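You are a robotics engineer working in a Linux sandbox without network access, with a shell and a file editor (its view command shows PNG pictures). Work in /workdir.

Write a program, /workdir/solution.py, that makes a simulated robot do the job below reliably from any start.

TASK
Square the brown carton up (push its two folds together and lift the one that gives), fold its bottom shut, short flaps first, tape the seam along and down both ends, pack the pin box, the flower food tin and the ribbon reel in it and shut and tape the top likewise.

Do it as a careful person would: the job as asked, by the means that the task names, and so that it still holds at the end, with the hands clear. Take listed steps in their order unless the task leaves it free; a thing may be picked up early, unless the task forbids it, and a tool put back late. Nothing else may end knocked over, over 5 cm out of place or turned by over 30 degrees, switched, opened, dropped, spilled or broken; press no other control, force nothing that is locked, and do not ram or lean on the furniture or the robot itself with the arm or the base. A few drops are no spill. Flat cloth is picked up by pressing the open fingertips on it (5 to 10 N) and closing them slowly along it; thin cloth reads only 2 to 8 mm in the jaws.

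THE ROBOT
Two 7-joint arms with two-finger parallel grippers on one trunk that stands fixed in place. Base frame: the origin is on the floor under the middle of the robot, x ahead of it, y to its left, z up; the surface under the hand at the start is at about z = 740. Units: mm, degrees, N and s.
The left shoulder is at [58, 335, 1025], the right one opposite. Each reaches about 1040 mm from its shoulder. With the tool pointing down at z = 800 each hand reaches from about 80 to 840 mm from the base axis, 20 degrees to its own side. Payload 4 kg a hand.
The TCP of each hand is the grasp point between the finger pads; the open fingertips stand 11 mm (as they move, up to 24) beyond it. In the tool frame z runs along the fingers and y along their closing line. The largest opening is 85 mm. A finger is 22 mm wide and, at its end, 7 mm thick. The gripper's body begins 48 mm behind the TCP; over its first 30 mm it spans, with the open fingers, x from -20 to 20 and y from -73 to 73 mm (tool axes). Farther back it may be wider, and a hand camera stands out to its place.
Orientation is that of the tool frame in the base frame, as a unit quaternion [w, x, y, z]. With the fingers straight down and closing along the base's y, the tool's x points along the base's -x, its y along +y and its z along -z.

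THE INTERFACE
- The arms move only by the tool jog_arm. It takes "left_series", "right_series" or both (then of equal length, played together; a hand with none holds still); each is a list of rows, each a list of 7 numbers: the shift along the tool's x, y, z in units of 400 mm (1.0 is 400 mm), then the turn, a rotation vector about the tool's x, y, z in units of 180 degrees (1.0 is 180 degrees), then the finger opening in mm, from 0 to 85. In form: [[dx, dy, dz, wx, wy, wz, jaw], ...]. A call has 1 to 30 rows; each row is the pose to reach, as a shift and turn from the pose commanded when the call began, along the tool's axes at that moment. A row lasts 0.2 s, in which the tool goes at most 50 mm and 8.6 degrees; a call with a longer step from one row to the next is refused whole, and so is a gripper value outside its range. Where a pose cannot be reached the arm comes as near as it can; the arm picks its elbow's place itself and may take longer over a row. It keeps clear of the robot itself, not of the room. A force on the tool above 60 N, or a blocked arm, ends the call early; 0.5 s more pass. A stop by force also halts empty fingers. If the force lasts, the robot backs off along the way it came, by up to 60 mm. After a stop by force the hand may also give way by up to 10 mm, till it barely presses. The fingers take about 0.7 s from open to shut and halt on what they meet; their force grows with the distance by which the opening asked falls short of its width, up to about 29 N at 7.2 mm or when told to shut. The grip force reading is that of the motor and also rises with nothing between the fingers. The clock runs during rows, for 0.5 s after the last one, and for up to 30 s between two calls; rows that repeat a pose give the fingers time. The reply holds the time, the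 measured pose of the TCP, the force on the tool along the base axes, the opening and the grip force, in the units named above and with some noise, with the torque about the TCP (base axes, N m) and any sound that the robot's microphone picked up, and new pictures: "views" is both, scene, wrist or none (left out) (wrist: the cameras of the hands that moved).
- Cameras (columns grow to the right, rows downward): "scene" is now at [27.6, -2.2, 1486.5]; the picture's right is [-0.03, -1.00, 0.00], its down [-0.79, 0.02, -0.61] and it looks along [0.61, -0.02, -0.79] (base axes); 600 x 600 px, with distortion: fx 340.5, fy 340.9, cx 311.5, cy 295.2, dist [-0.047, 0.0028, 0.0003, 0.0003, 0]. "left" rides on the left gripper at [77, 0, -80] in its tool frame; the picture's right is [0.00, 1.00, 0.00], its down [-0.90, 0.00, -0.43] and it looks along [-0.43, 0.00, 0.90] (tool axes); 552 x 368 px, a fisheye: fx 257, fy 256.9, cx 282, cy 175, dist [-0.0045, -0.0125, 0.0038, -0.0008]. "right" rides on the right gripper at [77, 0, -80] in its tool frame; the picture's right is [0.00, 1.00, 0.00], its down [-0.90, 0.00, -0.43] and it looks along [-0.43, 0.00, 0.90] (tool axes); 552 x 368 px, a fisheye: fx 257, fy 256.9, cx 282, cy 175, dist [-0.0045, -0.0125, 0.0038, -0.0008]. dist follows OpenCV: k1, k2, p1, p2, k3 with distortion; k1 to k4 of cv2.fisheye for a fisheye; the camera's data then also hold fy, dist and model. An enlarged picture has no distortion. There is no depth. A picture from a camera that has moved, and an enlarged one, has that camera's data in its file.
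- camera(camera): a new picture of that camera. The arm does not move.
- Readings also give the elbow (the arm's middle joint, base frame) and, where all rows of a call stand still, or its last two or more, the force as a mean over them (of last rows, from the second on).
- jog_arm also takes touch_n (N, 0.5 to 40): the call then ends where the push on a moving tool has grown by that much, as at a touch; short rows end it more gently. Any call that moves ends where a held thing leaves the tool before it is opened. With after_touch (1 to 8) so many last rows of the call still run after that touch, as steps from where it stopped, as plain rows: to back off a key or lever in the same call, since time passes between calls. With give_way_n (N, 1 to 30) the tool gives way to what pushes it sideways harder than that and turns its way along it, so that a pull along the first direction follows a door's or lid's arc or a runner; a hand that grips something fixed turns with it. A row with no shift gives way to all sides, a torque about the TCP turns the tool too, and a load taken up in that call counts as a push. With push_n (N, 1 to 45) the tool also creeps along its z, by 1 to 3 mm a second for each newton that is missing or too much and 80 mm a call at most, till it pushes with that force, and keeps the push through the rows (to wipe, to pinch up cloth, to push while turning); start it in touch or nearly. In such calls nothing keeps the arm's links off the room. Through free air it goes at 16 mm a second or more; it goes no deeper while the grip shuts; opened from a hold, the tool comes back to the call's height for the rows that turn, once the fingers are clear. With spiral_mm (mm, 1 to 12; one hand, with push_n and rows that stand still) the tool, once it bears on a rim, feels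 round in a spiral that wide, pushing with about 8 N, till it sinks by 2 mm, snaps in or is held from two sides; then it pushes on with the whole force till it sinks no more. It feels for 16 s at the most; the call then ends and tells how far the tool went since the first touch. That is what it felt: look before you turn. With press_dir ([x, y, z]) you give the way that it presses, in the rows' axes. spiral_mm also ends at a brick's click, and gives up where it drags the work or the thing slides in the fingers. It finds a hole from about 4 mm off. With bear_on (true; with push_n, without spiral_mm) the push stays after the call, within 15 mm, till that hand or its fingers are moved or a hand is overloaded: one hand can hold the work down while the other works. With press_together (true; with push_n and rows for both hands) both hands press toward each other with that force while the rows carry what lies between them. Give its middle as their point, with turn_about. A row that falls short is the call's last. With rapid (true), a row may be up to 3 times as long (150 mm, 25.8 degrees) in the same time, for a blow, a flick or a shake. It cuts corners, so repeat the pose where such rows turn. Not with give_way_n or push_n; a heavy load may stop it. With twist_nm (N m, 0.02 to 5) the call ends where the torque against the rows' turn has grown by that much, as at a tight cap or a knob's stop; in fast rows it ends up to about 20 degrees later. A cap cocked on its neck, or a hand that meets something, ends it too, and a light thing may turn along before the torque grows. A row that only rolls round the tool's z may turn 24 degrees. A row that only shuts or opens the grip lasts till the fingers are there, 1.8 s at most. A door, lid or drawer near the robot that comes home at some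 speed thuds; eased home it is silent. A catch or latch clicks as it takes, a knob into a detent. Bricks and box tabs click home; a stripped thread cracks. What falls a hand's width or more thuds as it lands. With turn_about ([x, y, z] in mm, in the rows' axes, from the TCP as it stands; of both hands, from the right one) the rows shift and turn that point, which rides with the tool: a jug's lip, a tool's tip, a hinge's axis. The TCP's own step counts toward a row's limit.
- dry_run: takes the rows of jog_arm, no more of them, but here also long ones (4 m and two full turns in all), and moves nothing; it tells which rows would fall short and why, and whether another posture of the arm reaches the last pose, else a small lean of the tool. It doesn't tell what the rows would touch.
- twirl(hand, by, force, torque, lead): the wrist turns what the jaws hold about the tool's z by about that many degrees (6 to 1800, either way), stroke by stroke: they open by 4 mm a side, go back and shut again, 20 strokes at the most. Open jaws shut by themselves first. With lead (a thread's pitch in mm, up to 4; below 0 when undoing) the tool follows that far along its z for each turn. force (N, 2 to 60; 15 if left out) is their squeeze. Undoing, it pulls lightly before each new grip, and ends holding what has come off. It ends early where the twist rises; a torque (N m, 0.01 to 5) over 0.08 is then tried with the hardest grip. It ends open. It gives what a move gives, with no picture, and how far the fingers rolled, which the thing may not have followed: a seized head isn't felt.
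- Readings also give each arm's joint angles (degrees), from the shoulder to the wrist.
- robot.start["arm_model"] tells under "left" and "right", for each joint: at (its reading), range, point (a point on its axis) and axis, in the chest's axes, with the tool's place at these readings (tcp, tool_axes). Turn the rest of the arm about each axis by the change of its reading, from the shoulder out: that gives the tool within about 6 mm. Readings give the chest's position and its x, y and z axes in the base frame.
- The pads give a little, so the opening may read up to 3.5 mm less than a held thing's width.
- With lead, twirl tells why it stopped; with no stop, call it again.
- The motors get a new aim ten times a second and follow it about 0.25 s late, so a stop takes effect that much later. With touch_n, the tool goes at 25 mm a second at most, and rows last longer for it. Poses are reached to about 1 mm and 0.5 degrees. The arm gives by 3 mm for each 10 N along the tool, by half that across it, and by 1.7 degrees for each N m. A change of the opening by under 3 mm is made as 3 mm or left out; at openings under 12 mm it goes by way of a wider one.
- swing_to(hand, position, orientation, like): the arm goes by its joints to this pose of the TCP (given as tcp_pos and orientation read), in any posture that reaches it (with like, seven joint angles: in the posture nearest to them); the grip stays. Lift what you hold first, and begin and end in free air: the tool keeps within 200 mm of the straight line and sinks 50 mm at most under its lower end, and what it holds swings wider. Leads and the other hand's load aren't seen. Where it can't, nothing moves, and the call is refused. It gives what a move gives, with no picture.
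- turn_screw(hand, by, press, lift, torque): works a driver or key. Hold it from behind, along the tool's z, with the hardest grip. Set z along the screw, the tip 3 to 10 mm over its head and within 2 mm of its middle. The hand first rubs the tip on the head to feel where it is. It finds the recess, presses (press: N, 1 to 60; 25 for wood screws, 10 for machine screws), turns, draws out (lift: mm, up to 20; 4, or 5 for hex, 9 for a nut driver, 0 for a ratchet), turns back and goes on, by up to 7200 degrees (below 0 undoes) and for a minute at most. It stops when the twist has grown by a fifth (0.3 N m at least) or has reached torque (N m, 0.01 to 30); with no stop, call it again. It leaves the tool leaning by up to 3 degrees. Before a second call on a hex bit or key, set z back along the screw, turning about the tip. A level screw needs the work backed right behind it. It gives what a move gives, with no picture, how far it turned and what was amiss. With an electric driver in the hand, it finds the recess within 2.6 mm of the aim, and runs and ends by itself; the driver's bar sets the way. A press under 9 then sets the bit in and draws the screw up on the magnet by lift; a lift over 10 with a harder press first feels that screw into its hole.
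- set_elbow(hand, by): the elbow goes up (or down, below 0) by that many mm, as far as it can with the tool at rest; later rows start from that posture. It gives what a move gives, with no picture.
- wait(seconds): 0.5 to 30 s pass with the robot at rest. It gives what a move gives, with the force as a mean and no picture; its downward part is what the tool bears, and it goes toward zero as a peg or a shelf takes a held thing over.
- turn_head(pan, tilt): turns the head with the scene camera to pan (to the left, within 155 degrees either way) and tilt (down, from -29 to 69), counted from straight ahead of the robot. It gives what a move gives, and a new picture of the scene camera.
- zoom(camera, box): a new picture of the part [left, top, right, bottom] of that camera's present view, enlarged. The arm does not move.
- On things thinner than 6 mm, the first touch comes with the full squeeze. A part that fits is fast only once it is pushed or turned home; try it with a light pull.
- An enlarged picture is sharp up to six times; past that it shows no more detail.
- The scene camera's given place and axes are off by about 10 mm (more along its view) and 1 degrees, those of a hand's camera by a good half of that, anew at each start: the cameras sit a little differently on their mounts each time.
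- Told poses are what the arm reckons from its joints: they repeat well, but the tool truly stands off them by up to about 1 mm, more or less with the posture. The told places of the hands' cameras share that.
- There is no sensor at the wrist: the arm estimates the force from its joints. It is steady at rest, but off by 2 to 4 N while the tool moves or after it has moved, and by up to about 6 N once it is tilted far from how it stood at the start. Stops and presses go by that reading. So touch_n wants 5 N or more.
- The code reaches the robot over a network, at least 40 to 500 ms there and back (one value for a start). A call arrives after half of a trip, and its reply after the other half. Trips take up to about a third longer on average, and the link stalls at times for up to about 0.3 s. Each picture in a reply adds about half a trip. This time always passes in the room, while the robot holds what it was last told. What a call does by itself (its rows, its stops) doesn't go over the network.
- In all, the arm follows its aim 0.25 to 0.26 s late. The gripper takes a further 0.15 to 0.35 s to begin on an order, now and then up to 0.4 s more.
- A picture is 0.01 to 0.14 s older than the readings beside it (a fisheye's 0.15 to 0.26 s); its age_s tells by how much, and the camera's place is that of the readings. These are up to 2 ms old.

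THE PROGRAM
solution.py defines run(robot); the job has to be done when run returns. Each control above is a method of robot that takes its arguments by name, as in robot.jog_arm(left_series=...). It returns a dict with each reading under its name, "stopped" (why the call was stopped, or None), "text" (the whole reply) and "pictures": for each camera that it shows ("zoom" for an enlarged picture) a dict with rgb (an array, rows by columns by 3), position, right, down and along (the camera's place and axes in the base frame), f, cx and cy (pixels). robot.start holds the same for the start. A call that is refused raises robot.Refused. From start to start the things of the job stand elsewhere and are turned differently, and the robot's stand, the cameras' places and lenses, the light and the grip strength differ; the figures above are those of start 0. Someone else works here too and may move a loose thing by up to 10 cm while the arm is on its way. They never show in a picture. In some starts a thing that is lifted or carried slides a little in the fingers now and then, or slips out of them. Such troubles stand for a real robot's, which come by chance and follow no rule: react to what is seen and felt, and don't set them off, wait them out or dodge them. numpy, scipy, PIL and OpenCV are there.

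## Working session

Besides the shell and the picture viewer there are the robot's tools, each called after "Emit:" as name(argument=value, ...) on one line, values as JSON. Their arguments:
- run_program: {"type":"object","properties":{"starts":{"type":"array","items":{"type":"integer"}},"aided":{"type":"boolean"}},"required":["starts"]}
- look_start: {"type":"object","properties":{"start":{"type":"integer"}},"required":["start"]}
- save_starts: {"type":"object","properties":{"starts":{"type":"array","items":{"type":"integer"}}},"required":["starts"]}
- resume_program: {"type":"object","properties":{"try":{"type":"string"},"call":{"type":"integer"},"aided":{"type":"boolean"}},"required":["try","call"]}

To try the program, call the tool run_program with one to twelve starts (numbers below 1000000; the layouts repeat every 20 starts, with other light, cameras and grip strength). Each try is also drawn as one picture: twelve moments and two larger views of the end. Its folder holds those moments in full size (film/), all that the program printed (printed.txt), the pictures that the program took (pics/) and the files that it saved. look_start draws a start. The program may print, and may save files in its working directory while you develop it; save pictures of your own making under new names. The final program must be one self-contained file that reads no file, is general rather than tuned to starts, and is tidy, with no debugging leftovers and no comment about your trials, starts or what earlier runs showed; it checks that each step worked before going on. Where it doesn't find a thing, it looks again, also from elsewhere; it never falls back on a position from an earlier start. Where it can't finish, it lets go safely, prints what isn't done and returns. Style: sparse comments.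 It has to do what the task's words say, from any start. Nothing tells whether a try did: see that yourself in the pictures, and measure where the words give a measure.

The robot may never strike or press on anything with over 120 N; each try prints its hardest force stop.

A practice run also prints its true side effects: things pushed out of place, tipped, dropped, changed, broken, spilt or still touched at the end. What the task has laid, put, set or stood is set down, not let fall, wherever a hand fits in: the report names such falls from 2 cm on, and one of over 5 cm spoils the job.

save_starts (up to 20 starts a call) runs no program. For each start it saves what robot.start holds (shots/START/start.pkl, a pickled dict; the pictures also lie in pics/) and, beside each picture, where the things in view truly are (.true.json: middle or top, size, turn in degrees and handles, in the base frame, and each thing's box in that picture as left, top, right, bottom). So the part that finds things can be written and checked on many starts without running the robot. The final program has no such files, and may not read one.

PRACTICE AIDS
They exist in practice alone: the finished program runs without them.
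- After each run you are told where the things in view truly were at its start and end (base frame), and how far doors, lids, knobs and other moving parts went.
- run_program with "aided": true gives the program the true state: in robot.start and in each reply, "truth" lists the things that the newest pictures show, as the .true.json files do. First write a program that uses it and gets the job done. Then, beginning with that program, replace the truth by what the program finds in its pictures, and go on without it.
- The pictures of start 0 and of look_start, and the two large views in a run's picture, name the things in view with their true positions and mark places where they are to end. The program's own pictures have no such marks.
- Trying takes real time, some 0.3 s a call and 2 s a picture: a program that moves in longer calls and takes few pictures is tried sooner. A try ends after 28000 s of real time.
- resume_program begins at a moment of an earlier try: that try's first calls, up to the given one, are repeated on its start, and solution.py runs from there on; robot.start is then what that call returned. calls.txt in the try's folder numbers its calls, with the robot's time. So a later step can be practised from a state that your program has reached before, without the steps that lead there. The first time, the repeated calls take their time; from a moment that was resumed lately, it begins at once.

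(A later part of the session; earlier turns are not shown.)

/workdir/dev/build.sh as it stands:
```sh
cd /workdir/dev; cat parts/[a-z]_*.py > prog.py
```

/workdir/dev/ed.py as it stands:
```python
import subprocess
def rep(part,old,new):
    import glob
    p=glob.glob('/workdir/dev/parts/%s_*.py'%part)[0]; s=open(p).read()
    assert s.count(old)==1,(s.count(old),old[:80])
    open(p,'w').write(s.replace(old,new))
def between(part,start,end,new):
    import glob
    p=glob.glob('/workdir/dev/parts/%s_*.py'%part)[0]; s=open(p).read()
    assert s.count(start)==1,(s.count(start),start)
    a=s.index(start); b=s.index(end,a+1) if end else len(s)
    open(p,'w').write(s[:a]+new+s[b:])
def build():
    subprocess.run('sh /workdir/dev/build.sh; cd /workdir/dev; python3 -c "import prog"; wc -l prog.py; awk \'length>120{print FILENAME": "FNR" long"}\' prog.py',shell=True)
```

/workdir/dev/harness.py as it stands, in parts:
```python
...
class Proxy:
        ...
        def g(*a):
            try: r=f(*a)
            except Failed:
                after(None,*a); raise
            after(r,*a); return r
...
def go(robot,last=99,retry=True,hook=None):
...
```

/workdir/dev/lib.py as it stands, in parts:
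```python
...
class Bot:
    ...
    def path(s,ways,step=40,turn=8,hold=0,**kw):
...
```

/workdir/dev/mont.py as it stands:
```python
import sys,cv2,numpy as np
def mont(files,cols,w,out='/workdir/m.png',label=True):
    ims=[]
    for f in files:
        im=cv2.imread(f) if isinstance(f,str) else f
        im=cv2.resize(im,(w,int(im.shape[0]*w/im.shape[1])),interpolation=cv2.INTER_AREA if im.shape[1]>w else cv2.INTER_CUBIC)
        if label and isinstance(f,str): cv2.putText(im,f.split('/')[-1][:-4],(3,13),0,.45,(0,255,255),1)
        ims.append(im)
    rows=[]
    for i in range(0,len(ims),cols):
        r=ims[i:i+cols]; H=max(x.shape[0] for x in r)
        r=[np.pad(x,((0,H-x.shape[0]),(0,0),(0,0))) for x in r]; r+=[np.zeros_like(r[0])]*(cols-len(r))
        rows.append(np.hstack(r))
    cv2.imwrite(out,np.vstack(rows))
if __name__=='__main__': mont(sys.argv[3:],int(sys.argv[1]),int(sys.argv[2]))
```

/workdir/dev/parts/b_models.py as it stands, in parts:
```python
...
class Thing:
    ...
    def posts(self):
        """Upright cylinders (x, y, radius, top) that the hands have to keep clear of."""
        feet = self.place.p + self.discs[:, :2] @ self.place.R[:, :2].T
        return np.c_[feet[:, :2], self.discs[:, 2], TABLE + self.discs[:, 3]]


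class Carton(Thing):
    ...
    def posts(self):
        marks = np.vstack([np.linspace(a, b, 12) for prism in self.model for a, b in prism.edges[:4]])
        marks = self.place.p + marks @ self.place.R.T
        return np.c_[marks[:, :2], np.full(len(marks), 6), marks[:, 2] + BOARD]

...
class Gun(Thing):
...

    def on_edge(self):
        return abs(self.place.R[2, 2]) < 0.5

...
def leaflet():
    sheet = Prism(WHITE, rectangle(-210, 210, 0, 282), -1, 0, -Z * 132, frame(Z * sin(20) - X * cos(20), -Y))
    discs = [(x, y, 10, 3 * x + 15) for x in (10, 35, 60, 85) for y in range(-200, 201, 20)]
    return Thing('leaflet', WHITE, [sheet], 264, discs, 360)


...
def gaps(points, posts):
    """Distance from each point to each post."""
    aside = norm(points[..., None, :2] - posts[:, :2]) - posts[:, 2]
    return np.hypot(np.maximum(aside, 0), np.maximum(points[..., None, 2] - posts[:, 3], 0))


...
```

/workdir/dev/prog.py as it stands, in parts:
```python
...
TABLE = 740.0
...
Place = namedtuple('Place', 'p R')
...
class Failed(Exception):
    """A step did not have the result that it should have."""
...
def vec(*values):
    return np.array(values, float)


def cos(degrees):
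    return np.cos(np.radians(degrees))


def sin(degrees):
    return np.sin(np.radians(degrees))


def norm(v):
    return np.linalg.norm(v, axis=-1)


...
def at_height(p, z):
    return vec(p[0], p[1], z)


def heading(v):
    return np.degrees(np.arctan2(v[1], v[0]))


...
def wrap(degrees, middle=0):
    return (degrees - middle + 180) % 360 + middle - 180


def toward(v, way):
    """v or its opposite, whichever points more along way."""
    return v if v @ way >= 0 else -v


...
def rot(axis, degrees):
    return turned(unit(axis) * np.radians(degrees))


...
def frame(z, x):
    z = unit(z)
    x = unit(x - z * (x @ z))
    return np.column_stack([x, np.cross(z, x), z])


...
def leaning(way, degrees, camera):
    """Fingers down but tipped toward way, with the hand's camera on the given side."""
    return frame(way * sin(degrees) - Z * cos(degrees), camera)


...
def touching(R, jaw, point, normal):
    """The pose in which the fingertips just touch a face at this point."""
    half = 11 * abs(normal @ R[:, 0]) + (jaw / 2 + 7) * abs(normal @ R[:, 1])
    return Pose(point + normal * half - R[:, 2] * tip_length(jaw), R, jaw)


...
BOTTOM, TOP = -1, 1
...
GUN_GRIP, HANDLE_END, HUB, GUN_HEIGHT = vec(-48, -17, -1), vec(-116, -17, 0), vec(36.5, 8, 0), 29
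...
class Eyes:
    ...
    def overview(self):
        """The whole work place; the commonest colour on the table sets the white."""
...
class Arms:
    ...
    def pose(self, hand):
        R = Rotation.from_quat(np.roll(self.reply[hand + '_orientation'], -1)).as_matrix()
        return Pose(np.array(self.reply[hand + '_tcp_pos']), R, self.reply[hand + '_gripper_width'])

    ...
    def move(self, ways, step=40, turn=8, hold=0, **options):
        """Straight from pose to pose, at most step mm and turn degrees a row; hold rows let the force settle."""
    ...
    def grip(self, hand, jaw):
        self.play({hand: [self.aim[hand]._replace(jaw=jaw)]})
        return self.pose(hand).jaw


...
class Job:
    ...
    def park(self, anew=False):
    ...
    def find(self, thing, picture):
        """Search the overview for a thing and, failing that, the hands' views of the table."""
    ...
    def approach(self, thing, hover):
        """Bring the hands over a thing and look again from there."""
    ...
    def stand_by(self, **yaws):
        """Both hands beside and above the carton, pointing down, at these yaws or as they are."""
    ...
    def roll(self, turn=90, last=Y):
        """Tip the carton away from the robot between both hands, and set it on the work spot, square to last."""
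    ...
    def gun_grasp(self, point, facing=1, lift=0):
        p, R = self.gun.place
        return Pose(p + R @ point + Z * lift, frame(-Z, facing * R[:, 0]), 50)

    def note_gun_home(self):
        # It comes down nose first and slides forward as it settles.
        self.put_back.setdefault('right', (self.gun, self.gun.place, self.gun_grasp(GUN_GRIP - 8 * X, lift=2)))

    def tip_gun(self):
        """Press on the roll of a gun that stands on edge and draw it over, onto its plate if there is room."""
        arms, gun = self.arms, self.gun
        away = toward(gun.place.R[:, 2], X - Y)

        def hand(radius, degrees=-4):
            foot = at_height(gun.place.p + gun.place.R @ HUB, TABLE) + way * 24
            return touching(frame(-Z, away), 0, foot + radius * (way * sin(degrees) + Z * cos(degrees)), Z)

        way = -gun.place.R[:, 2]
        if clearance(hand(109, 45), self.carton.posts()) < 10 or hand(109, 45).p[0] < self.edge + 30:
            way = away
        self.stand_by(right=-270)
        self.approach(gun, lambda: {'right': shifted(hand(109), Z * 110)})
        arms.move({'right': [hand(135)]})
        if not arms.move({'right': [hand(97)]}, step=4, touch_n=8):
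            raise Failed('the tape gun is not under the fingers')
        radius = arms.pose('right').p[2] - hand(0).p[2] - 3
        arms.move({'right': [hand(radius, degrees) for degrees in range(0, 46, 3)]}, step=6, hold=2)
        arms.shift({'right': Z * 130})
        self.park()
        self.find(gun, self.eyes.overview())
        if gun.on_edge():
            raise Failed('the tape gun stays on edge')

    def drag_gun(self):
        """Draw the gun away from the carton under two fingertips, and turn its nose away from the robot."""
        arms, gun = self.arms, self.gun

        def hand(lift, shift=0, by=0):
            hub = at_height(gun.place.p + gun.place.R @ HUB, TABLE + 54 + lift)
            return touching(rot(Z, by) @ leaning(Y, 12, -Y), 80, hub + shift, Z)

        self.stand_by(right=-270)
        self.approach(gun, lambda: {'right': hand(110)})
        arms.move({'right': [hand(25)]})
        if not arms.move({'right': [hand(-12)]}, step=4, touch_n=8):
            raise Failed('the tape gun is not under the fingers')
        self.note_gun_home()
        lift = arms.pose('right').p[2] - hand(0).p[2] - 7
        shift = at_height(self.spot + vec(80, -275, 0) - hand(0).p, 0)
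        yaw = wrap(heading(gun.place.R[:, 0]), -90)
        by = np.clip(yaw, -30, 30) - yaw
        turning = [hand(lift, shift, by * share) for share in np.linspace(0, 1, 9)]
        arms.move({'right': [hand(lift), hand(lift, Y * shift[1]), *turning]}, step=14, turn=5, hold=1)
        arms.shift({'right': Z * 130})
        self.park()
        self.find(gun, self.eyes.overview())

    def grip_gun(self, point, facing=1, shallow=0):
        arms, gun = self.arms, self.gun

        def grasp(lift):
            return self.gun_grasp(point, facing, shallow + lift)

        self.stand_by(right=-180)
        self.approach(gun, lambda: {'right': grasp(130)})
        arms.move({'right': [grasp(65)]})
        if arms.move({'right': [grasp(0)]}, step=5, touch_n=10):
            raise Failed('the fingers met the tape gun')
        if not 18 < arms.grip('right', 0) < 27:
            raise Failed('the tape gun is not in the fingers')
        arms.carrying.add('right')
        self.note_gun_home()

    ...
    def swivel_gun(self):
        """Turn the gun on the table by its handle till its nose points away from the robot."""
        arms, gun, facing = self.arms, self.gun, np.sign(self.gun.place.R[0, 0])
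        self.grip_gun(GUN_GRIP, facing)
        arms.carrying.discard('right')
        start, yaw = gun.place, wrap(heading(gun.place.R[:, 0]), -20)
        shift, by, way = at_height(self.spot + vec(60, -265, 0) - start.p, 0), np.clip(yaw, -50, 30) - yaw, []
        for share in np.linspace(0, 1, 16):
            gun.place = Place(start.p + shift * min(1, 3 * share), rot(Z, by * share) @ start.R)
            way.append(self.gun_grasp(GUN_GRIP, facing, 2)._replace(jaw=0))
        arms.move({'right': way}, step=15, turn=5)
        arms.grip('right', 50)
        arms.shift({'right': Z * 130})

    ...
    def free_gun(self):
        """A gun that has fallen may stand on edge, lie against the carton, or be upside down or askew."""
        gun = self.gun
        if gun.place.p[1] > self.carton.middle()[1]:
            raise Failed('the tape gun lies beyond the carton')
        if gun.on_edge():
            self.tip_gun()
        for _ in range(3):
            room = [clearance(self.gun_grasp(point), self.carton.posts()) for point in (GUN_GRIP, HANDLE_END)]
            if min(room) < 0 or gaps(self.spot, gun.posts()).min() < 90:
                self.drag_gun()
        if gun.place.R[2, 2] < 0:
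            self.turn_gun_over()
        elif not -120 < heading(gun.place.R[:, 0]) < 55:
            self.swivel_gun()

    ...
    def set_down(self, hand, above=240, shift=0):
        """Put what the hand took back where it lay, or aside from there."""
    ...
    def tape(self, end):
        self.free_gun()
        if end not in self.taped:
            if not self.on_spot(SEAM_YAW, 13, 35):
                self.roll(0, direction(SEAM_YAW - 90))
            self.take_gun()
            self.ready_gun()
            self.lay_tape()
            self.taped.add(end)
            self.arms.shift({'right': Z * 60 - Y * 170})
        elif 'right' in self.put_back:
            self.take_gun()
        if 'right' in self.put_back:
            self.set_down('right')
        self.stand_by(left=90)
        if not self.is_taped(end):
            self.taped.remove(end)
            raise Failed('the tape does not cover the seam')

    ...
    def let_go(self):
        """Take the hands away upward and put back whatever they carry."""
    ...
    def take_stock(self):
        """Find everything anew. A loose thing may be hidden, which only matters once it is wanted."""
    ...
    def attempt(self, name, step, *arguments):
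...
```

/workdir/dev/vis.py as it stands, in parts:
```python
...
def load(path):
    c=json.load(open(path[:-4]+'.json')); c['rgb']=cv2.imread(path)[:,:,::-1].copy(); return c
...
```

View /workdir/m.png

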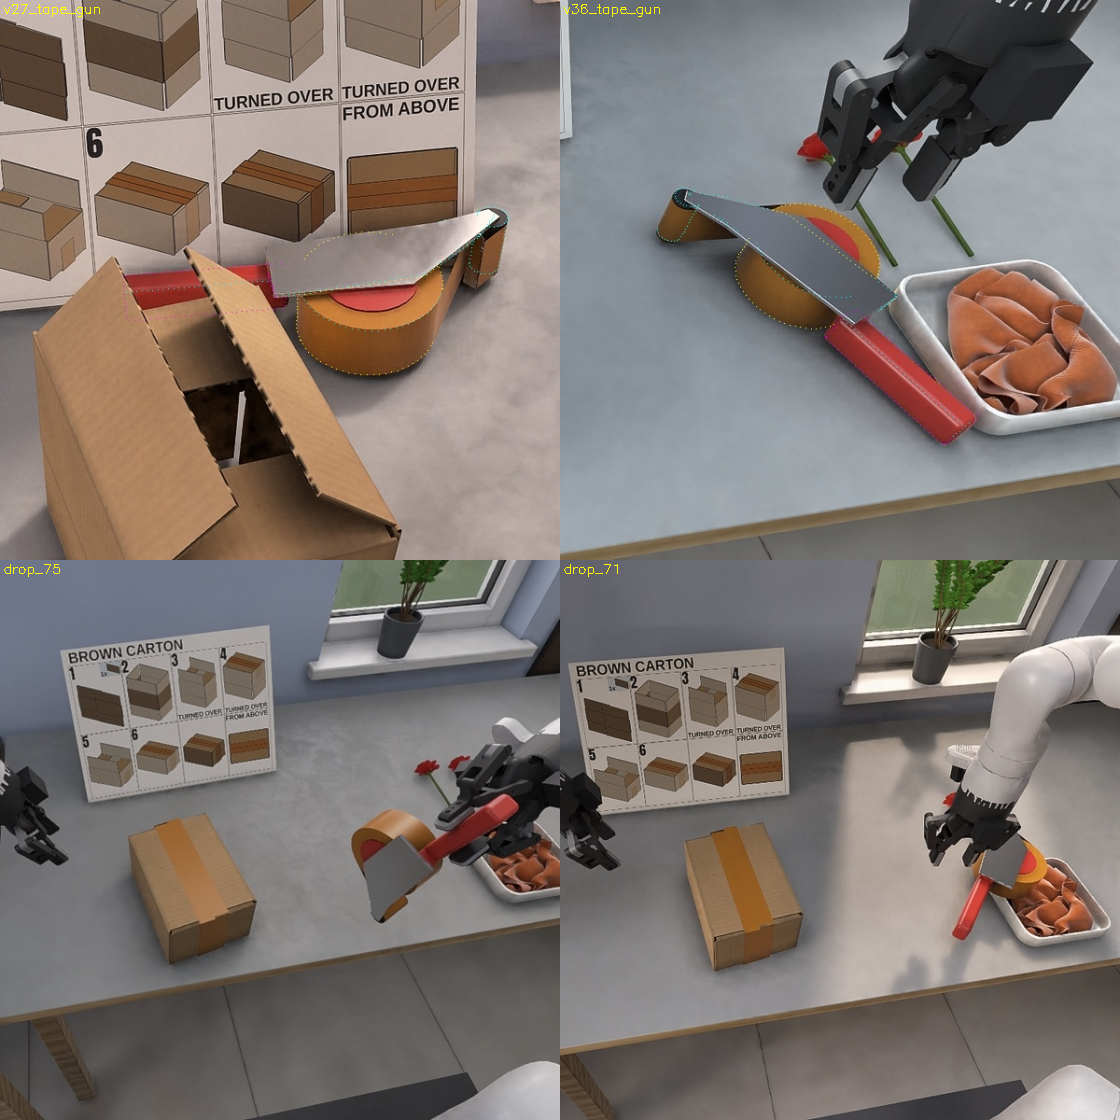

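```bash
cd /workdir/dev; python3 - <<'EOF'
from ed import *
rep('b','''    def on_edge(self):''','''    def hub(self):
        return at_height(self.place.p + self.place.R @ HUB, TABLE)

    def on_edge(self):''')
rep('f','''        away = toward(gun.place.R[:, 2], X - Y)

        def hand(radius, degrees=-4):
            foot = at_height(gun.place.p + gun.place.R @ HUB, TABLE) + way * 24
            return touching(frame(-Z, away), 0, foot + radius * (way * sin(degrees) + Z * cos(degrees)), Z)
''','''        away = toward(gun.place.R[:, 2], X - Y)
        attitude = rot(Y, np.interp(gun.hub()[0], (610, 740), (0, -25))) @ frame(-Z, away)

        def hand(radius, degrees=-4):
            return touching(attitude, 0, gun.hub() + way * 24 + radius * (way * sin(degrees) + Z * cos(degrees)), Z)
''')
between('f','    def drag_gun(self):','    def grip_gun(self','''    def drag_gun(self):
        """Draw the gun into the free strip beside the carton, under two fingertips on its roll."""
        arms, gun = self.arms, self.gun
        far = gun.hub()[0] > 670
        attitude = leaning(X, 24, X) if far else leaning(Y, 12, -Y)

        def hand(lift, shift=0, by=0):
            return touching(rot(Z, by) @ attitude, 80, gun.hub() + Z * (54 + lift) + shift, Z)

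        self.stand_by(right=-180 if far else -270)
        self.approach(gun, lambda: {'right': hand(110)})
        arms.move({'right': [hand(40)]})
        if not arms.move({'right': [hand(-12)]}, step=4, touch_n=8):
            raise Failed('the tape gun is not under the fingers')
        self.note_gun_home()
        lift = arms.pose('right').p[2] - hand(0).p[2] - 7
        shift, yaw = self.spot + vec(80, -275, 0) - gun.hub(), wrap(heading(gun.place.R[:, 0]), -90)
        by = 0 if far else np.clip(yaw, -30, 30) - yaw
        turning = [hand(lift, shift, by * share) for share in np.linspace(0, 1, 9)]
        arms.move({'right': [hand(lift), hand(lift, Y * shift[1]), *turning]}, step=14, turn=5, hold=1)
        arms.shift({'right': Z * 130})
        self.park()
        self.find(gun, self.eyes.overview())

''')
rep('f','wrap(heading(gun.place.R[:, 0]), -20)','wrap(heading(gun.place.R[:, 0]), -90)')
rep('f','''        """A gun that has fallen may stand on edge, lie against the carton, or be upside down or askew."""''',
'''        """A gun that has fallen may stand on edge, lie among other things, or be upside down or askew."""''')
rep('f','''            if min(room) < 0 or gaps(self.spot, gun.posts()).min() < 90:
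''','''            astray = 'right' in self.put_back and norm(self.spot + vec(50, -265, 0) - gun.hub()) > 135
            if astray or min(room) < 0 or gaps(self.spot, gun.posts()).min() < 90:
''')
rep('f',"self.arms.shift({'right': Z * 60 - Y * 170})","self.arms.shift({'right': vec(110, -200, 70)})")
build()
EOF
cat >> harness.py <<'EOF'
def astray(robot):
    """Lay the gun somewhere awkward and see that it is brought back."""
    job,px=go(robot,3); a=job.arms; job.carton.folds[BOTTOM]=[0]*4
    k=int(abs(px.start['left_tcp_pos'][0]*10))
    job.grip_gun(GUN_GRIP); home=job.put_back['right']; g=job.gun
    y=home[1].p[1]
    x,y,yaw=(735,-330,-55) if job.leaflet.posts()[:,0].min()>790 else (470,-470,-100) if k%2 else (690,-390,-10)
    g.place=Place(vec(x,y,769),rot(Z,yaw)); goal=job.gun_grasp(GUN_GRIP,1,2)._replace(jaw=0); a.carrying.clear()
    a.shift({'right':Z*2}); a.move({'right':[goal]},step=15,turn=5); a.grip('right',50); a.shift({'right':Z*70}); job.let_go(); job.take_stock()
    print('Trying laid',g.place.p,heading(g.place.R[:,0]))
    def cycle():
        job.free_gun(); print('Trying freed',g.place.p,heading(g.place.R[:,0])); job.grip_gun(GUN_GRIP); a.shift({'right':Z*115}); job.set_down('right'); job.stand_by(left=90)
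    prog.TRIES=2
    print('Trying result',job.attempt('cycle',cycle),px.t)
EOF
cd /workdir; cat > solution.py <<'EOF'
import sys; sys.path.insert(0,'/workdir/dev')
from harness import *
def run(robot): astray(robot)
EOF
```

```text
1759 prog.py
```

Emit:
run_program(starts=[123,128,122], aided=true)

```text
start 123: the program ran to its end; ended at 344 s after 126 calls; force stops 0; side effects: none; picture: runs/083_start123/film.png
truly, at the start (base frame, mm): pin box middle [744.0, 79.0, 754.0], turned 94.0 degrees; brown carton inside top [593.0, -104.0, 813.0], turned -137.0 degrees; flower food tin middle [567.0, 114.0, 760.0], turned 166.0 degrees; ribbon reel middle [423.0, 131.0, 755.0], turned 137.0 degrees; brown carton back top flap middle [580.0, -295.0, 751.0], turned to 0.0 degrees (shut 90.0, open 0.0); brown carton back wall middle [521.0, -232.0, 751.0], turned to 178.0 degrees (shut 90.0, open 0.0); brown carton back bottom flap middle [462.0, -169.0, 751.0], turned to 0.0 degrees (shut 90.0, open 0.0); brown carton front top flap middle [682.0, -200.0, 742.0], turned to 0.0 degrees (shut 90.0, open 0.0); brown carton left top flap middle [701.0, -176.0, 748.0], turned to 0.0 degrees (shut 90.0, open 0.0); brown carton left wall middle [645.0, -116.0, 748.0], turned to 2.0 degrees (shut 90.0, open 0.0); brown carton front bottom flap middle [564.0, -74.0, 742.0], turned to 0.0 degrees (shut 90.0, open 0.0); brown carton left bottom flap middle [589.0, -56.0, 748.0], turned to 0.0 degrees (shut 90.0, open 0.0); red tape gun middle [676.0, -522.0, 769.0], turned -1.0 degrees; carton leaflet middle [883.0, -216.0, 873.0], turned -93.0 degrees
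truly, at the end (base frame, mm): brown carton middle [438.0, -136.0, 861.0], turned -90.0 degrees; pin box middle [744.0, 79.0, 754.0], turned 94.0 degrees; brown carton inside top [509.0, -135.0, 906.0], turned -90.0 degrees; flower food tin middle [567.0, 114.0, 760.0], turned 166.0 degrees; ribbon reel middle [423.0, 131.0, 755.0], turned 137.0 degrees; brown carton left bottom flap middle [509.0, -34.0, 944.0], turned to 0.3 degrees (shut 90.0, open 0.0); brown carton right bottom flap middle [510.0, -237.0, 944.0], turned to -0.0 degrees (shut 90.0, open 0.0); brown carton left wall middle [509.0, -34.0, 861.0], turned to 89.4 degrees (shut 90.0, open 0.0); brown carton right wall middle [510.0, -237.0, 861.0], turned to 89.4 degrees (shut 90.0, open 0.0); brown carton back bottom flap middle [581.0, -136.0, 948.0], turned to 0.0 degrees (shut 90.0, open 0.0); brown carton front bottom flap middle [438.0, -136.0, 948.0], turned to 0.1 degrees (shut 90.0, open 0.0); brown carton left top flap middle [509.0, -34.0, 779.0], turned to 0.0 degrees (shut 90.0, open 0.0); brown carton right top flap middle [510.0, -237.0, 779.0], turned to -0.0 degrees (shut 90.0, open 0.0); brown carton back wall middle [581.0, -136.0, 861.0], turned to 90.6 degrees (shut 90.0, open 0.0); red tape gun middle [668.0, -523.0, 769.0], turned -1.0 degrees; brown carton back top flap middle [581.0, -136.0, 775.0], turned to 0.3 degrees (shut 90.0, open 0.0)
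truly, parts that move: brown carton back top flap turns from 90 (shut) to 0 (open) degrees: 0 at the start, 0 to 0.5 on the way, 0.3 at the end; brown carton back wall turns from 90 (shut) to 0 (open) degrees: 178 at the start, 45 to 178 on the way, 90.6 at the end; brown carton back bottom flap turns from 90 (shut) to 0 (open) degrees: 0 at the start, 0 to 0 on the way, 0 at the end; brown carton front top flap turns from 90 (shut) to 0 (open) degrees: 0 at the start, 0 to 0.4 on the way, 0.4 at the end; brown carton left top flap turns from 90 (shut) to 0 (open) degrees: 0 at the start, 0 to 0 on the way, 0 at the end; brown carton left wall turns from 90 (shut) to 0 (open) degrees: 2 at the start, 2 to 135 on the way, 89.4 at the end; brown carton front bottom flap turns from 90 (shut) to 0 (open) degrees: 0 at the start, 0 to 0.1 on the way, 0.1 at the end; brown carton left bottom flap turns from 90 (shut) to 0 (open) degrees: 0 at the start, 0 to 0.4 on the way, 0.3 at the end
== end t=180.6 real=338
Trying laid [ 737.8 -327.5  769. ] -55.081035565720065
Trying freed [ 557.6 -383.   769. ] -55.107709068021464
Trying result True 344.3

start 128: the program ran to its end; ended at 295 s after 101 calls; force stops 0; side effects: none; picture: runs/083_start128/film.png
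truly, at the start (base frame, mm): brown carton middle [493.0, -128.0, 742.0], turned -101.0 degrees; pin box middle [662.0, 96.0, 754.0], turned 66.0 degrees; brown carton inside top [449.0, -120.0, 813.0], turned -101.0 degrees; flower food tin middle [534.0, 107.0, 760.0], turned -9.0 degrees; ribbon reel middle [679.0, -22.0, 755.0], turned -111.0 degrees; brown carton back top flap middle [553.0, -281.0, 751.0], turned to 0.0 degrees (shut 90.0, open 0.0); brown carton back wall middle [468.0, -265.0, 751.0], turned to 178.0 degrees (shut 90.0, open 0.0); red tape gun middle [566.0, -491.0, 769.0], turned 24.0 degrees; brown carton back bottom flap middle [383.0, -250.0, 751.0], turned to 0.0 degrees (shut 90.0, open 0.0); brown carton front top flap middle [578.0, -143.0, 742.0], turned to 0.0 degrees (shut 90.0, open 0.0); brown carton left top flap middle [580.0, -113.0, 748.0], turned to 0.0 degrees (shut 90.0, open 0.0); brown carton left wall middle [499.0, -98.0, 748.0], turned to 2.0 degrees (shut 90.0, open 0.0); brown carton front bottom flap middle [408.0, -112.0, 742.0], turned to 0.0 degrees (shut 90.0, open 0.0); brown carton left bottom flap middle [418.0, -83.0, 748.0], turned to 0.0 degrees (shut 90.0, open 0.0); carton leaflet middle [887.0, -254.0, 873.0], turned -83.0 degrees
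truly, at the end (base frame, mm): brown carton middle [437.0, -135.0, 861.0], turned -90.0 degrees; pin box middle [662.0, 96.0, 754.0], turned 66.0 degrees; brown carton inside top [509.0, -135.0, 906.0], turned -90.0 degrees; flower food tin middle [534.0, 107.0, 760.0], turned -9.0 degrees; ribbon reel middle [679.0, -22.0, 755.0], turned -111.0 degrees; brown carton left bottom flap middle [508.0, -33.0, 944.0], turned to -0.0 degrees (shut 90.0, open 0.0); brown carton right bottom flap middle [509.0, -237.0, 944.0], turned to -0.0 degrees (shut 90.0, open 0.0); brown carton left wall middle [508.0, -33.0, 861.0], turned to 89.8 degrees (shut 90.0, open 0.0); brown carton right wall middle [510.0, -237.0, 861.0], turned to 89.8 degrees (shut 90.0, open 0.0); red tape gun middle [558.0, -493.0, 769.0], turned 24.0 degrees; brown carton back bottom flap middle [581.0, -135.0, 948.0], turned to 0.0 degrees (shut 90.0, open 0.0); brown carton front bottom flap middle [437.0, -135.0, 948.0], turned to 0.1 degrees (shut 90.0, open 0.0); brown carton left top flap middle [508.0, -33.0, 779.0], turned to -0.0 degrees (shut 90.0, open 0.0); brown carton right top flap middle [509.0, -237.0, 779.0], turned to -0.0 degrees (shut 90.0, open 0.0); brown carton back wall middle [581.0, -135.0, 861.0], turned to 90.2 degrees (shut 90.0, open 0.0); brown carton back top flap middle [581.0, -135.0, 775.0], turned to -0.0 degrees (shut 90.0, open 0.0)
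truly, parts that move: brown carton back top flap turns from 90 (shut) to 0 (open) degrees: 0 at the start, 0 to 0 on the way, -0 at the end; brown carton back wall turns from 90 (shut) to 0 (open) degrees: 178 at the start, 45 to 178 on the way, 90.2 at the end; brown carton back bottom flap turns from 90 (shut) to 0 (open) degrees: 0 at the start, 0 to 0 on the way, 0 at the end; brown carton front top flap turns from 90 (shut) to 0 (open) degrees: 0 at the start, 0 to 0.2 on the way, 0.2 at the end; brown carton left top flap turns from 90 (shut) to 0 (open) degrees: 0 at the start, 0 to 0 on the way, -0 at the end; brown carton left wall turns from 90 (shut) to 0 (open) degrees: 2 at the start, 2 to 135 on the way, 89.8 at the end; brown carton front bottom flap turns from 90 (shut) to 0 (open) degrees: 0 at the start, 0 to 0.1 on the way, 0.1 at the end; brown carton left bottom flap turns from 90 (shut) to 0 (open) degrees: 0 at the start, 0 to 0 on the way, -0 at the end
== end t=175.3 real=322
Trying laid [ 690.8 -390.1  769. ] -10.266572815695039
Trying freed [ 550.3 -409.3  769. ] -10.37876751950352
Trying result True 294.5

start 122: the program ran to its end; ended at 271 s after 99 calls; force stops 0; side effects: none; picture: runs/083_start122/film.png
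truly, at the start (base frame, mm): brown carton middle [565.0, -100.0, 742.0], turned -99.0 degrees; pin box middle [639.0, 122.0, 754.0], turned 135.0 degrees; brown carton inside top [521.0, -94.0, 813.0], turned -99.0 degrees; flower food tin middle [490.0, 107.0, 760.0], turned -126.0 degrees; ribbon reel middle [401.0, 127.0, 755.0], turned 130.0 degrees; brown carton back wall middle [544.0, -239.0, 751.0], turned to 178.0 degrees (shut 90.0, open 0.0); brown carton back top flap middle [630.0, -251.0, 751.0], turned to 0.0 degrees (shut 90.0, open 0.0); brown carton back bottom flap middle [459.0, -226.0, 751.0], turned to 0.0 degrees (shut 90.0, open 0.0); red tape gun middle [536.0, -480.0, 769.0], turned 8.0 degrees; brown carton front top flap middle [650.0, -113.0, 742.0], turned to 0.0 degrees (shut 90.0, open 0.0); brown carton left wall middle [570.0, -70.0, 748.0], turned to 2.0 degrees (shut 90.0, open 0.0); brown carton left top flap middle [651.0, -83.0, 748.0], turned to 0.0 degrees (shut 90.0, open 0.0); carton leaflet middle [836.0, -218.0, 873.0], turned -86.0 degrees; brown carton front bottom flap middle [480.0, -87.0, 742.0], turned to 0.0 degrees (shut 90.0, open 0.0); brown carton left bottom flap middle [488.0, -58.0, 748.0], turned to 0.0 degrees (shut 90.0, open 0.0)
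truly, at the end (base frame, mm): brown carton middle [438.0, -135.0, 861.0], turned -90.0 degrees; pin box middle [639.0, 122.0, 754.0], turned 135.0 degrees; brown carton inside top [510.0, -135.0, 906.0], turned -90.0 degrees; flower food tin middle [490.0, 107.0, 760.0], turned -126.0 degrees; ribbon reel middle [401.0, 127.0, 755.0], turned 130.0 degrees; brown carton left bottom flap middle [511.0, -33.0, 944.0], turned to -0.0 degrees (shut 90.0, open 0.0); brown carton right bottom flap middle [509.0, -237.0, 944.0], turned to -0.0 degrees (shut 90.0, open 0.0); brown carton left wall middle [511.0, -33.0, 861.0], turned to 90.0 degrees (shut 90.0, open 0.0); brown carton right wall middle [510.0, -237.0, 861.0], turned to 90.0 degrees (shut 90.0, open 0.0); red tape gun middle [527.0, -481.0, 769.0], turned 8.0 degrees; brown carton front bottom flap middle [438.0, -135.0, 948.0], turned to 0.1 degrees (shut 90.0, open 0.0); brown carton back bottom flap middle [582.0, -135.0, 948.0], turned to 0.0 degrees (shut 90.0, open 0.0); brown carton left top flap middle [511.0, -33.0, 779.0], turned to -0.0 degrees (shut 90.0, open 0.0); brown carton right top flap middle [509.0, -237.0, 779.0], turned to -0.0 degrees (shut 90.0, open 0.0); brown carton back wall middle [582.0, -135.0, 861.0], turned to 90.0 degrees (shut 90.0, open 0.0); brown carton front top flap middle [438.0, -135.0, 775.0], turned to 0.2 degrees (shut 90.0, open 0.0)
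truly, parts that move: brown carton back wall turns from 90 (shut) to 0 (open) degrees: 178 at the start, 45 to 178 on the way, 90 at the end; brown carton back top flap turns from 90 (shut) to 0 (open) degrees: 0 at the start, -0.1 to 0 on the way, -0.1 at the end; brown carton back bottom flap turns from 90 (shut) to 0 (open) degrees: 0 at the start, 0 to 0 on the way, 0 at the end; brown carton front top flap turns from 90 (shut) to 0 (open) degrees: 0 at the start, 0 to 0.2 on the way, 0.2 at the end; brown carton left wall turns from 90 (shut) to 0 (open) degrees: 2 at the start, 2 to 135 on the way, 90 at the end; brown carton left top flap turns from 90 (shut) to 0 (open) degrees: 0 at the start, 0 to 0 on the way, -0 at the end; brown carton front bottom flap turns from 90 (shut) to 0 (open) degrees: 0 at the start, 0 to 0.1 on the way, 0.1 at the end; brown carton left bottom flap turns from 90 (shut) to 0 (open) degrees: 0 at the start, 0 to 0 on the way, -0 at the end
== end t=160.3 real=303
Trying laid [ 691.  -389.3  769. ] -9.838107136795129
Trying freed [ 552.6 -410.3  769. ] -10.444855818831163
Trying result True 270.6
```

```bash
cd /workdir; for s in 120 125 126 130 133; do echo -n "$s: "; for k in 6 13; do awk "/== $k /{f=1} f" runs/082_start$s/log.txt | grep -m1 "tape gun \[" | sed 's/.*tape gun \(\[[^]]*\] yaw [-0-9.]*\).*/\1/' | tr '\n' ' '; done; echo; done; grep -n "#" dev/prog.py | grep -v "# ----" | cut -c1-170; grep -n -i "trial\|start [0-9]\|debug\|truth\|pickle\|open(" dev/prog.py; python3 - <<'EOF'
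import ast,re,collections
src=open('/workdir/dev/prog.py').read(); t=ast.parse(src)
names=[n.name for n in ast.walk(t) if isinstance(n,(ast.FunctionDef,ast.ClassDef))]
names+=[x.id for n in t.body if isinstance(n,ast.Assign) for tg in n.targets for x in ast.walk(tg) if isinstance(x,ast.Name)]
names+=[a.asname or a.name for n in t.body if isinstance(n,(ast.Import,ast.ImportFrom)) for a in n.names]
print('unused:',[n for n in set(names) if len(re.findall(r'\b%s\b'%n,src))<2])
EOF
```

```text
120: [ 548.5 -419.6  769. ] yaw 3.0 [ 546.1 -419.3  769. ] yaw 3.8 
125: [ 688.5 -514.1  769. ] yaw -3.0 [ 683.9 -514.5  769. ] yaw -2.4 
126: [ 565.3 -380.4  769. ] yaw 0.0 [ 560.2 -407.5  769. ] yaw 1.9 
130: [ 519.2 -444.   769. ] yaw -13.6 [ 520.3 -447.6  769. ] yaw -10.4 
133: [ 537.1 -372.9  769. ] yaw -3.0 [ 527.1 -402.6  769. ] yaw -1.9 
148:# The carton's axes: u along its seams, h from bottom to top, d across; the origin is its middle.
174:# The gun's axes: x from handle to nose, z along its roll, upward as it lies on its side plate.
1080:            # Nearer upright the fingertip would fold under.
1284:        # It comes down nose first and slides forward as it settles.
1363:        # The full squeeze may hold it level.
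unused: ['run']
```

```bash
cd /workdir; for s in 126 133; do echo "== $s"; grep "tape gun \[\|^== \|DROP\|slipped" runs/082_start$s/log.txt | cut -c1-125 | head -$([ $s = 126 ] && echo 21 || echo 34); done; grep -n "set_down" runs/082_start126/moves.txt | head -6 | cut -c1-200
```

```text
== 126
== 0 calibrate the camera  t=1.3 real=0
== 1 find the things  t=29.1 real=39
  [37] z06 1.29 tape gun [ 565.1 -380.4  769. ] yaw 0.0 ERR [0.1 0.6 0. ] 0.0 
== 2 square the carton up  t=37.3 real=139
== 3 stand it bottom up  t=165.2 real=310
== 4 fold the short bottom flaps  t=191.9 real=354
== 5 fold the long bottom flaps  t=223.8 real=415
== 6 tape the bottom  t=271.8 real=490
  [280] z24 1.25 tape gun [ 565.3 -380.4  769. ] yaw 0.0 ERR [0.3 0.6 0. ] 0.0 
== 7 turn it over  t=429.9 real=741
== 8 pack the pin box  t=482.6 real=823
== 9 pack the ribbon reel  t=528.0 real=880
== 10 pack the flower food tin  t=572.2 real=935
== 11 fold the short top flaps  t=617.1 real=999
== 12 fold the long top flaps  t=669.2 real=1097
== 13 tape the top  t=717.7 real=1196
  [726] z49 1.19 tape gun [ 560.2 -407.5  769. ] yaw 1.9 ERR [0.2 0.5 0. ] -0.1 
  [729] z50 1.32 tape gun [ 559.9 -407.9  769. ] yaw 1.6 ERR [-0.1  0.1  0. ] -0.4 
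Trying DROP z51 (1, 'there') ['take_gun', 'move'] row 16/18 [ 500. -340.  941.] -> ([505.0, -362.0, 769.0], -126.0, 0) carton
  [756] z54 1.52 tape gun [ 505.6 -363.4  769. ] yaw -125.4 ERR [ 0.6 -1.4  0. ] 0.6 
  [780] z55 1.52 tape gun [ 505.6 -363.4  769. ] yaw -125.4 ERR [ 0.6 -1.4  0. ] 0.6 
== 133
== 0 calibrate the camera  t=1.4 real=0
== 1 find the things  t=27.9 real=40
  [35] z06 1.17 tape gun [ 535.8 -390.9  769. ] yaw -4.5 ERR [-0.2  1.1  0. ] 0.5 
== 2 square the carton up  t=35.2 real=149
== 3 stand it bottom up  t=203.9 real=401
== 4 fold the short bottom flaps  t=229.2 real=447
== 5 fold the long bottom flaps  t=260.4 real=508
== 6 tape the bottom  t=305.1 real=583
  [314] z30 1.13 tape gun [ 537.1 -372.9  769. ] yaw -3.0 ERR [0.1 1.1 0. ] -0.0 
  [317] z31 1.04 tape gun [ 537.1 -372.9  769. ] yaw -3.0 ERR [0.1 1.1 0. ] -0.0 
Trying DROP z32 (-1, 'there') ['ready_gun', 'right_gun'] row 4/7 [ 501. -341. 1056.] -> ([507.0, -253.0, 789.0], -136.0, 90) 
  [403] z40 0.29 tape gun [ 506.1 -260.4  789. ] yaw -137.2 ERR [-0.9 -7.4  0. ] -1.2 tilt 90 FAILED
  [430] z45 0.36 tape gun [ 506.8 -258.2  789. ] yaw -136.3 ERR [-0.2 -5.2  0. ] -0.3 tilt 90 FAILED
  [465] z52 1.02 tape gun [ 505.4 -257.2  789. ] yaw -135.9 ERR [-1.6 -4.2  0. ] 0.1 tilt 90 
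  [481] z54 0.69 tape gun [ 522.9 -279.2  767. ] yaw -132.9 ERR [-1.1  0.8  0. ] 0.1 tilt 176 
  [502] z55 0.69 tape gun [ 522.9 -279.2  767. ] yaw -132.9 ERR [-1.1  0.8  0. ] 0.1 tilt 176 
  [520] z57 0.78 tape gun [ 538.  -384.1  767. ] yaw -30.8 ERR [-1.  -0.1  0. ] 0.2 tilt 176 
  [540] z59 0.50 tape gun [ 538.  -383.9  767. ] yaw -31.1 ERR [-1.   0.1  0. ] -0.1 tilt 176 
  [603] z62 1.04 tape gun [ 539.3 -401.4  769. ] yaw -14.7 ERR [0.3 1.6 0. ] 0.3 
   !! [627.3] ('it slipped out of the fingers',) @ attempt:1728 > tape:1582 > ready_gun:1568 > right_gun:1452 > move:628 > pl
Trying to tape the bottom: it slipped out of the fingers
  [639] z65 1.04 tape gun [ 555.3 -332.3  769. ] yaw 165.1 ERR [-0.7 -1.3  0. ] 1.1 
  [665] z69 1.03 tape gun [ 555.3 -332.3  769. ] yaw 165.1 ERR [-0.7 -1.3  0. ] 1.1 
  [691] z70 0.91 tape gun [ 546.6 -399.1  769. ] yaw -50.1 ERR [ 0.6 -0.1  0. ] -0.1 
== 7 turn it over  t=837.3 real=1611
== 8 pack the pin box  t=889.1 real=1706
== 9 pack the ribbon reel  t=933.0 real=1806
== 10 pack the flower food tin  t=976.1 real=1904
== 11 fold the short top flaps  t=1018.4 real=1998
== 12 fold the long top flaps  t=1067.1 real=2125
== 13 tape the top  t=1112.3 real=2228
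  [1120] z95 1.04 tape gun [ 527.1 -402.6  769. ] yaw -1.9 ERR [0.1 1.4 0. ] 0.1 
  [1122] z96 1.10 tape gun [ 527.1 -402.6  769. ] yaw -2.1 ERR [0.1 1.4 0. ] -0.1 
Trying DROP z97 (1, 'there') ['ready_gun', 'right_gun'] row 6/7 [ 500. -339. 1055.] -> ([490.0, -256.0, 789.0], -152.0, 90) c
123:[414.3] set_down:1419>fly:642 | r14 [509 -398 1010] F[-0.1 1.5 -3.8] M[-38 15 2] w22.0 q[-47 37 -67 84 34 81 -21]
124:[415.6] tape:1589>set_down:1420 | r3 [509 -397 890] F[-3.9 1.2 1.7] M[-34 -105 13] w22.0 q[-44 44 -61 97 43 65 -29]
125:[418.4] tape:1589>set_down:1421 | r10 [510 -398 780] F[-1. 0.5 -1.1] M[-11 -80 -9] w22.0 q[-40 53 -51 103 53 51 -37]
126:[419.9] tape:1589>set_down:1423 | r3 [510 -398 774] F[-4.1 1.4 7.1] M[-30 -59 -13] w22.0 q[-40 54 -51 103 53 50 -37]
127:[422.3] set_down:1424>grip:664 | r1 [510 -398 774] F[-2.2 1.8 0.7] M[-25 -48 -8] w49.7 q[-40 54 -51 103 53 51 -36]
128:[423.9] tape:1589>set_down:1427 | r4 [509 -397 901] F[-0.7 1.6 0.4] M[-33 -19 -20] w49.7 q[-45 43 -61 96 41 65 -27]
```

```bash
cd /workdir; awk -F'[][]' '$2>429 && $2<483' runs/082_start126/moves.txt | sed 's/q\[[^]]*\]//g; s/| l[0-9]* [^|]*|/|/' | cut -c1-130; ls runs/082_start126/v3[0-9]* runs/082_start126/v2[6-9]*; grep -A12 "== 7" runs/082_start126/log.txt | cut -c1-100
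```

```text
[429.9] stand_by:935>fly:642 | r26 [513 -405 1012] F[-1.3 1. -0.3] M[-6 -31 -24] w49.7 
[434.9] stand_by:935>fly:642 | r12 [516 -404 1012] F[-1.2 1.9 0.1] M[-12 -32 -6] w49.7 
[437.9] approach:920>fly:642 | r10 [542 -298 925] F[0. 0.7 -2.7] M[1 0 -10] w60.8 
[440.9] turn_up:1160>roll:1140 | r2 [534 -254 864] F[1.1 1.7 -0.8] M[-30 6 16] w60.8 
[443.0] turn_up:1160>roll:1142 | r7 [530 -229 864] F[0.9 -6.8 -1.3] M[-13 5 2] w61.2 
[444.6] turn_up:1160>roll:1146 | r4 [530 -229 914] F[1.5 -6.5 -2.8] M[-5 -10 7] w61.2 
[448.9] turn_up:1160>roll:1147 | r18 [513 -230 913] F[-0.5 -5.5 -2.3] M[-10 35 1] w60.8 
[450.4] turn_up:1160>roll:1149 | r4 [513 -229 856] F[-0.2 -6.2 -0.2] M[-18 8 0] w60.8 
[452.0] turn_up:1160>roll:1150 | r4 [514 -230 847] F[-1.4 -6.6 1.6] M[-15 15 11] w61.2 
[454.3] turn_up:1160>roll:1151 | r4 [513 -241 847] F[-0.6 1.7 -1.1] M[-17 23 -2] w60.5 
[455.8] turn_up:1160>roll:1152 | r3 [512 -301 907] F[0.1 1.1 -1.9] M[-24 31 -16] w60.5 
[458.4] stand_by:935>fly:642 | r9 [510 -406 994] F[-1.2 1.4 -0.5] M[-22 -15 8] w60.5 
[460.9] stand_by:935>fly:642 | r1 [513 -411 994] F[-0.1 1.7 0.3] M[-24 -15 2] w60.5 
[463.7] approach:920>fly:642 | r9 [504 -306 904] F[1.3 -0.7 -1.6] M[2 -1 18] w60.5 
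[466.5] turn_up:1160>roll:1140 | r2 [506 -261 844] F[0.3 1.4 -1.7] M[-22 -2 7] w60.5 
[468.6] turn_up:1160>roll:1142 | r7 [509 -236 844] F[1. -5.8 -1.1] M[-18 -10 -7] w60.8 
[469.8] turn_up:1160>roll:1146 | r2 [509 -236 870] F[0.3 -8.7 -1.8] M[-15 -13 -9] w60.8 
[473.6] turn_up:1160>roll:1147 | r15 [514 -231 869] F[-0.5 -7.6 -2.3] M[-1 27 -23] w60.8 
[475.4] turn_up:1160>roll:1149 | r5 [513 -230 805] F[-0.6 -6.6 -3. ] M[-9 23 -14] w61.2 
[476.9] turn_up:1160>roll:1150 | r4 [514 -231 795] F[-0.5 -7.5 -1.8] M[-24 17 -25] w60.8 
[478.5] turn_up:1160>roll:1151 | r4 [513 -241 796] F[-1.7 0.8 -2.6] M[-2 8 -32] w60.5 
[479.9] turn_up:1160>roll:1152 | r3 [513 -301 856] F[-2. 0.9 -1.7] M[-14 8 -35] w60.5 
[482.6] stand_by:935>fly:642 | r9 [508 -405 961] F[-1.7 2. -0.6] M[-34 -31 -11] w60.5 
runs/082_start126/v26_held.jpg
runs/082_start126/v27_carton.jpg
runs/082_start126/v28_carton.jpg
runs/082_start126/v29_carton.jpg
runs/082_start126/v30_carton.jpg
runs/082_start126/v31_carton.jpg
runs/082_start126/v32_pin_box.jpg
runs/082_start126/v33_carton.jpg
runs/082_start126/v35_ribbon_reel.jpg
runs/082_start126/v36_carton.jpg
runs/082_start126/v38_flower_food_tin.jpg
runs/082_start126/v39_carton.jpg
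== 7 turn it over  t=429.9 real=741
  [438] z28 1.14 carton [ 512.8 -135.3  861.5] yaw 10.3 skew 88 ERR [-0.   0.   0.5] [ 0.   0.  -0.1
  [458] z29 0.89 carton [ 512.9 -140.8  843.5] yaw 88.1 skew 88 ERR [ 1.4 -5.6 -2.1] [-2.9  0.  -0.7
  [464] z30 0.89 carton [ 512.9 -140.5  843.5] yaw 88.1 skew 88 ERR [ 1.4 -5.2 -2.1] [-2.9  0.  -0.7
  [483] z31 1.16 carton [ 514.3 -135.8  792.8] yaw 178.4 skew 88 ERR [-0.9 -0.5  0.8] [-0.  -0.   0.
== 8 pack the pin box  t=482.6 real=823
  [490] z32 1.67 pin box [654.4 213.  754. ] yaw 95.1 ERR [ 0.4 -1.   0. ] 0.1 
  [504] z33 1.15 carton [ 513.7 -135.3  792.8] yaw 178.2 skew 88 ERR [-0.6  0.   0.8] [-0.  -0.  -0.
   held pin box [ 0.5 -0.9 14.7] tilt 0 yaw 175.0 w 49.3
== 9 pack the ribbon reel  t=528.0 real=880
  [537] z35 1.77 ribbon reel [576.8 235.  755. ] yaw 0.0 ERR [ 0.8 -0.   0. ] 0.0 
  [549] z36 1.15 carton [ 511.  -135.3  792.8] yaw 177.9 skew 88 ERR [-0.3  1.   0.8] [-0.  -0.  -0.
   held ribbon reel [ 1.5  0.5 12.5] tilt 0 yaw -169.0 w 53.6
```

```bash
cd /workdir; python3 - <<'EOF'
import pickle,glob
for s in (126,133):
    o=[]
    for f in sorted(glob.glob('runs/082_start%d/z*.pkl'%s),key=lambda f:int(f.split('/z')[-1][:-4])):
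        d=pickle.load(open(f,'rb')); g=d['truth'].get('red tape gun')
        if g and (not o or o[-1][2]!=(g['centre'],g['yaw'])): o.append((f.split('/')[-1],round(d['t']),(g['centre'],g['yaw'])))
    print(s,[x for x in o if x[2][0][2]<775][:14])
EOF
python3 dev/mont.py 3 400 runs/082_start126/v{27,29,31}_carton.jpg
```

```text
126 [('z01.pkl', 22, ([565.0, -381.0, 769.0], 0.0)), ('z27.pkl', 430, ([560.0, -381.0, 769.0], 0.0)), ('z31.pkl', 483, ([560.0, -408.0, 769.0], 2.0)), ('z51.pkl', 746, ([505.0, -362.0, 769.0], -126.0)), ('z56.pkl', 806, ([570.0, -399.0, 769.0], -50.0)), ('z59.pkl', 944, ([428.0, -302.0, 767.0], -35.0)), ('z64.pkl', 994, ([555.0, -376.0, 767.0], -33.0)), ('z67.pkl', 1059, ([570.0, -405.0, 769.0], -15.0)), ('z69.pkl', 1096, ([552.0, -408.0, 769.0], 2.0))]
133 [('z01.pkl', 23, ([536.0, -392.0, 769.0], -5.0)), ('z21.pkl', 204, ([537.0, -374.0, 769.0], -3.0)), ('z53.pkl', 481, ([524.0, -280.0, 767.0], -133.0)), ('z56.pkl', 520, ([539.0, -384.0, 767.0], -31.0)), ('z60.pkl', 582, ([539.0, -403.0, 769.0], -15.0)), ('z63.pkl', 639, ([556.0, -331.0, 769.0], 164.0)), ('z70.pkl', 691, ([546.0, -399.0, 769.0], -50.0)), ('z73.pkl', 837, ([528.0, -372.0, 769.0], -3.0)), ('z77.pkl', 889, ([527.0, -404.0, 769.0], -2.0)), ('z102.pkl', 1188, ([504.0, -294.0, 767.0], -146.0)), ('z105.pkl', 1227, ([538.0, -383.0, 767.0], -31.0)), ('z108.pkl', 1288, ([535.0, -402.0, 769.0], -15.0)), ('z111.pkl', 1422, ([548.0, -428.0, 769.0], 14.0)), ('z116.pkl', 1483, ([520.0, -403.0, 769.0], -2.0))]
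```

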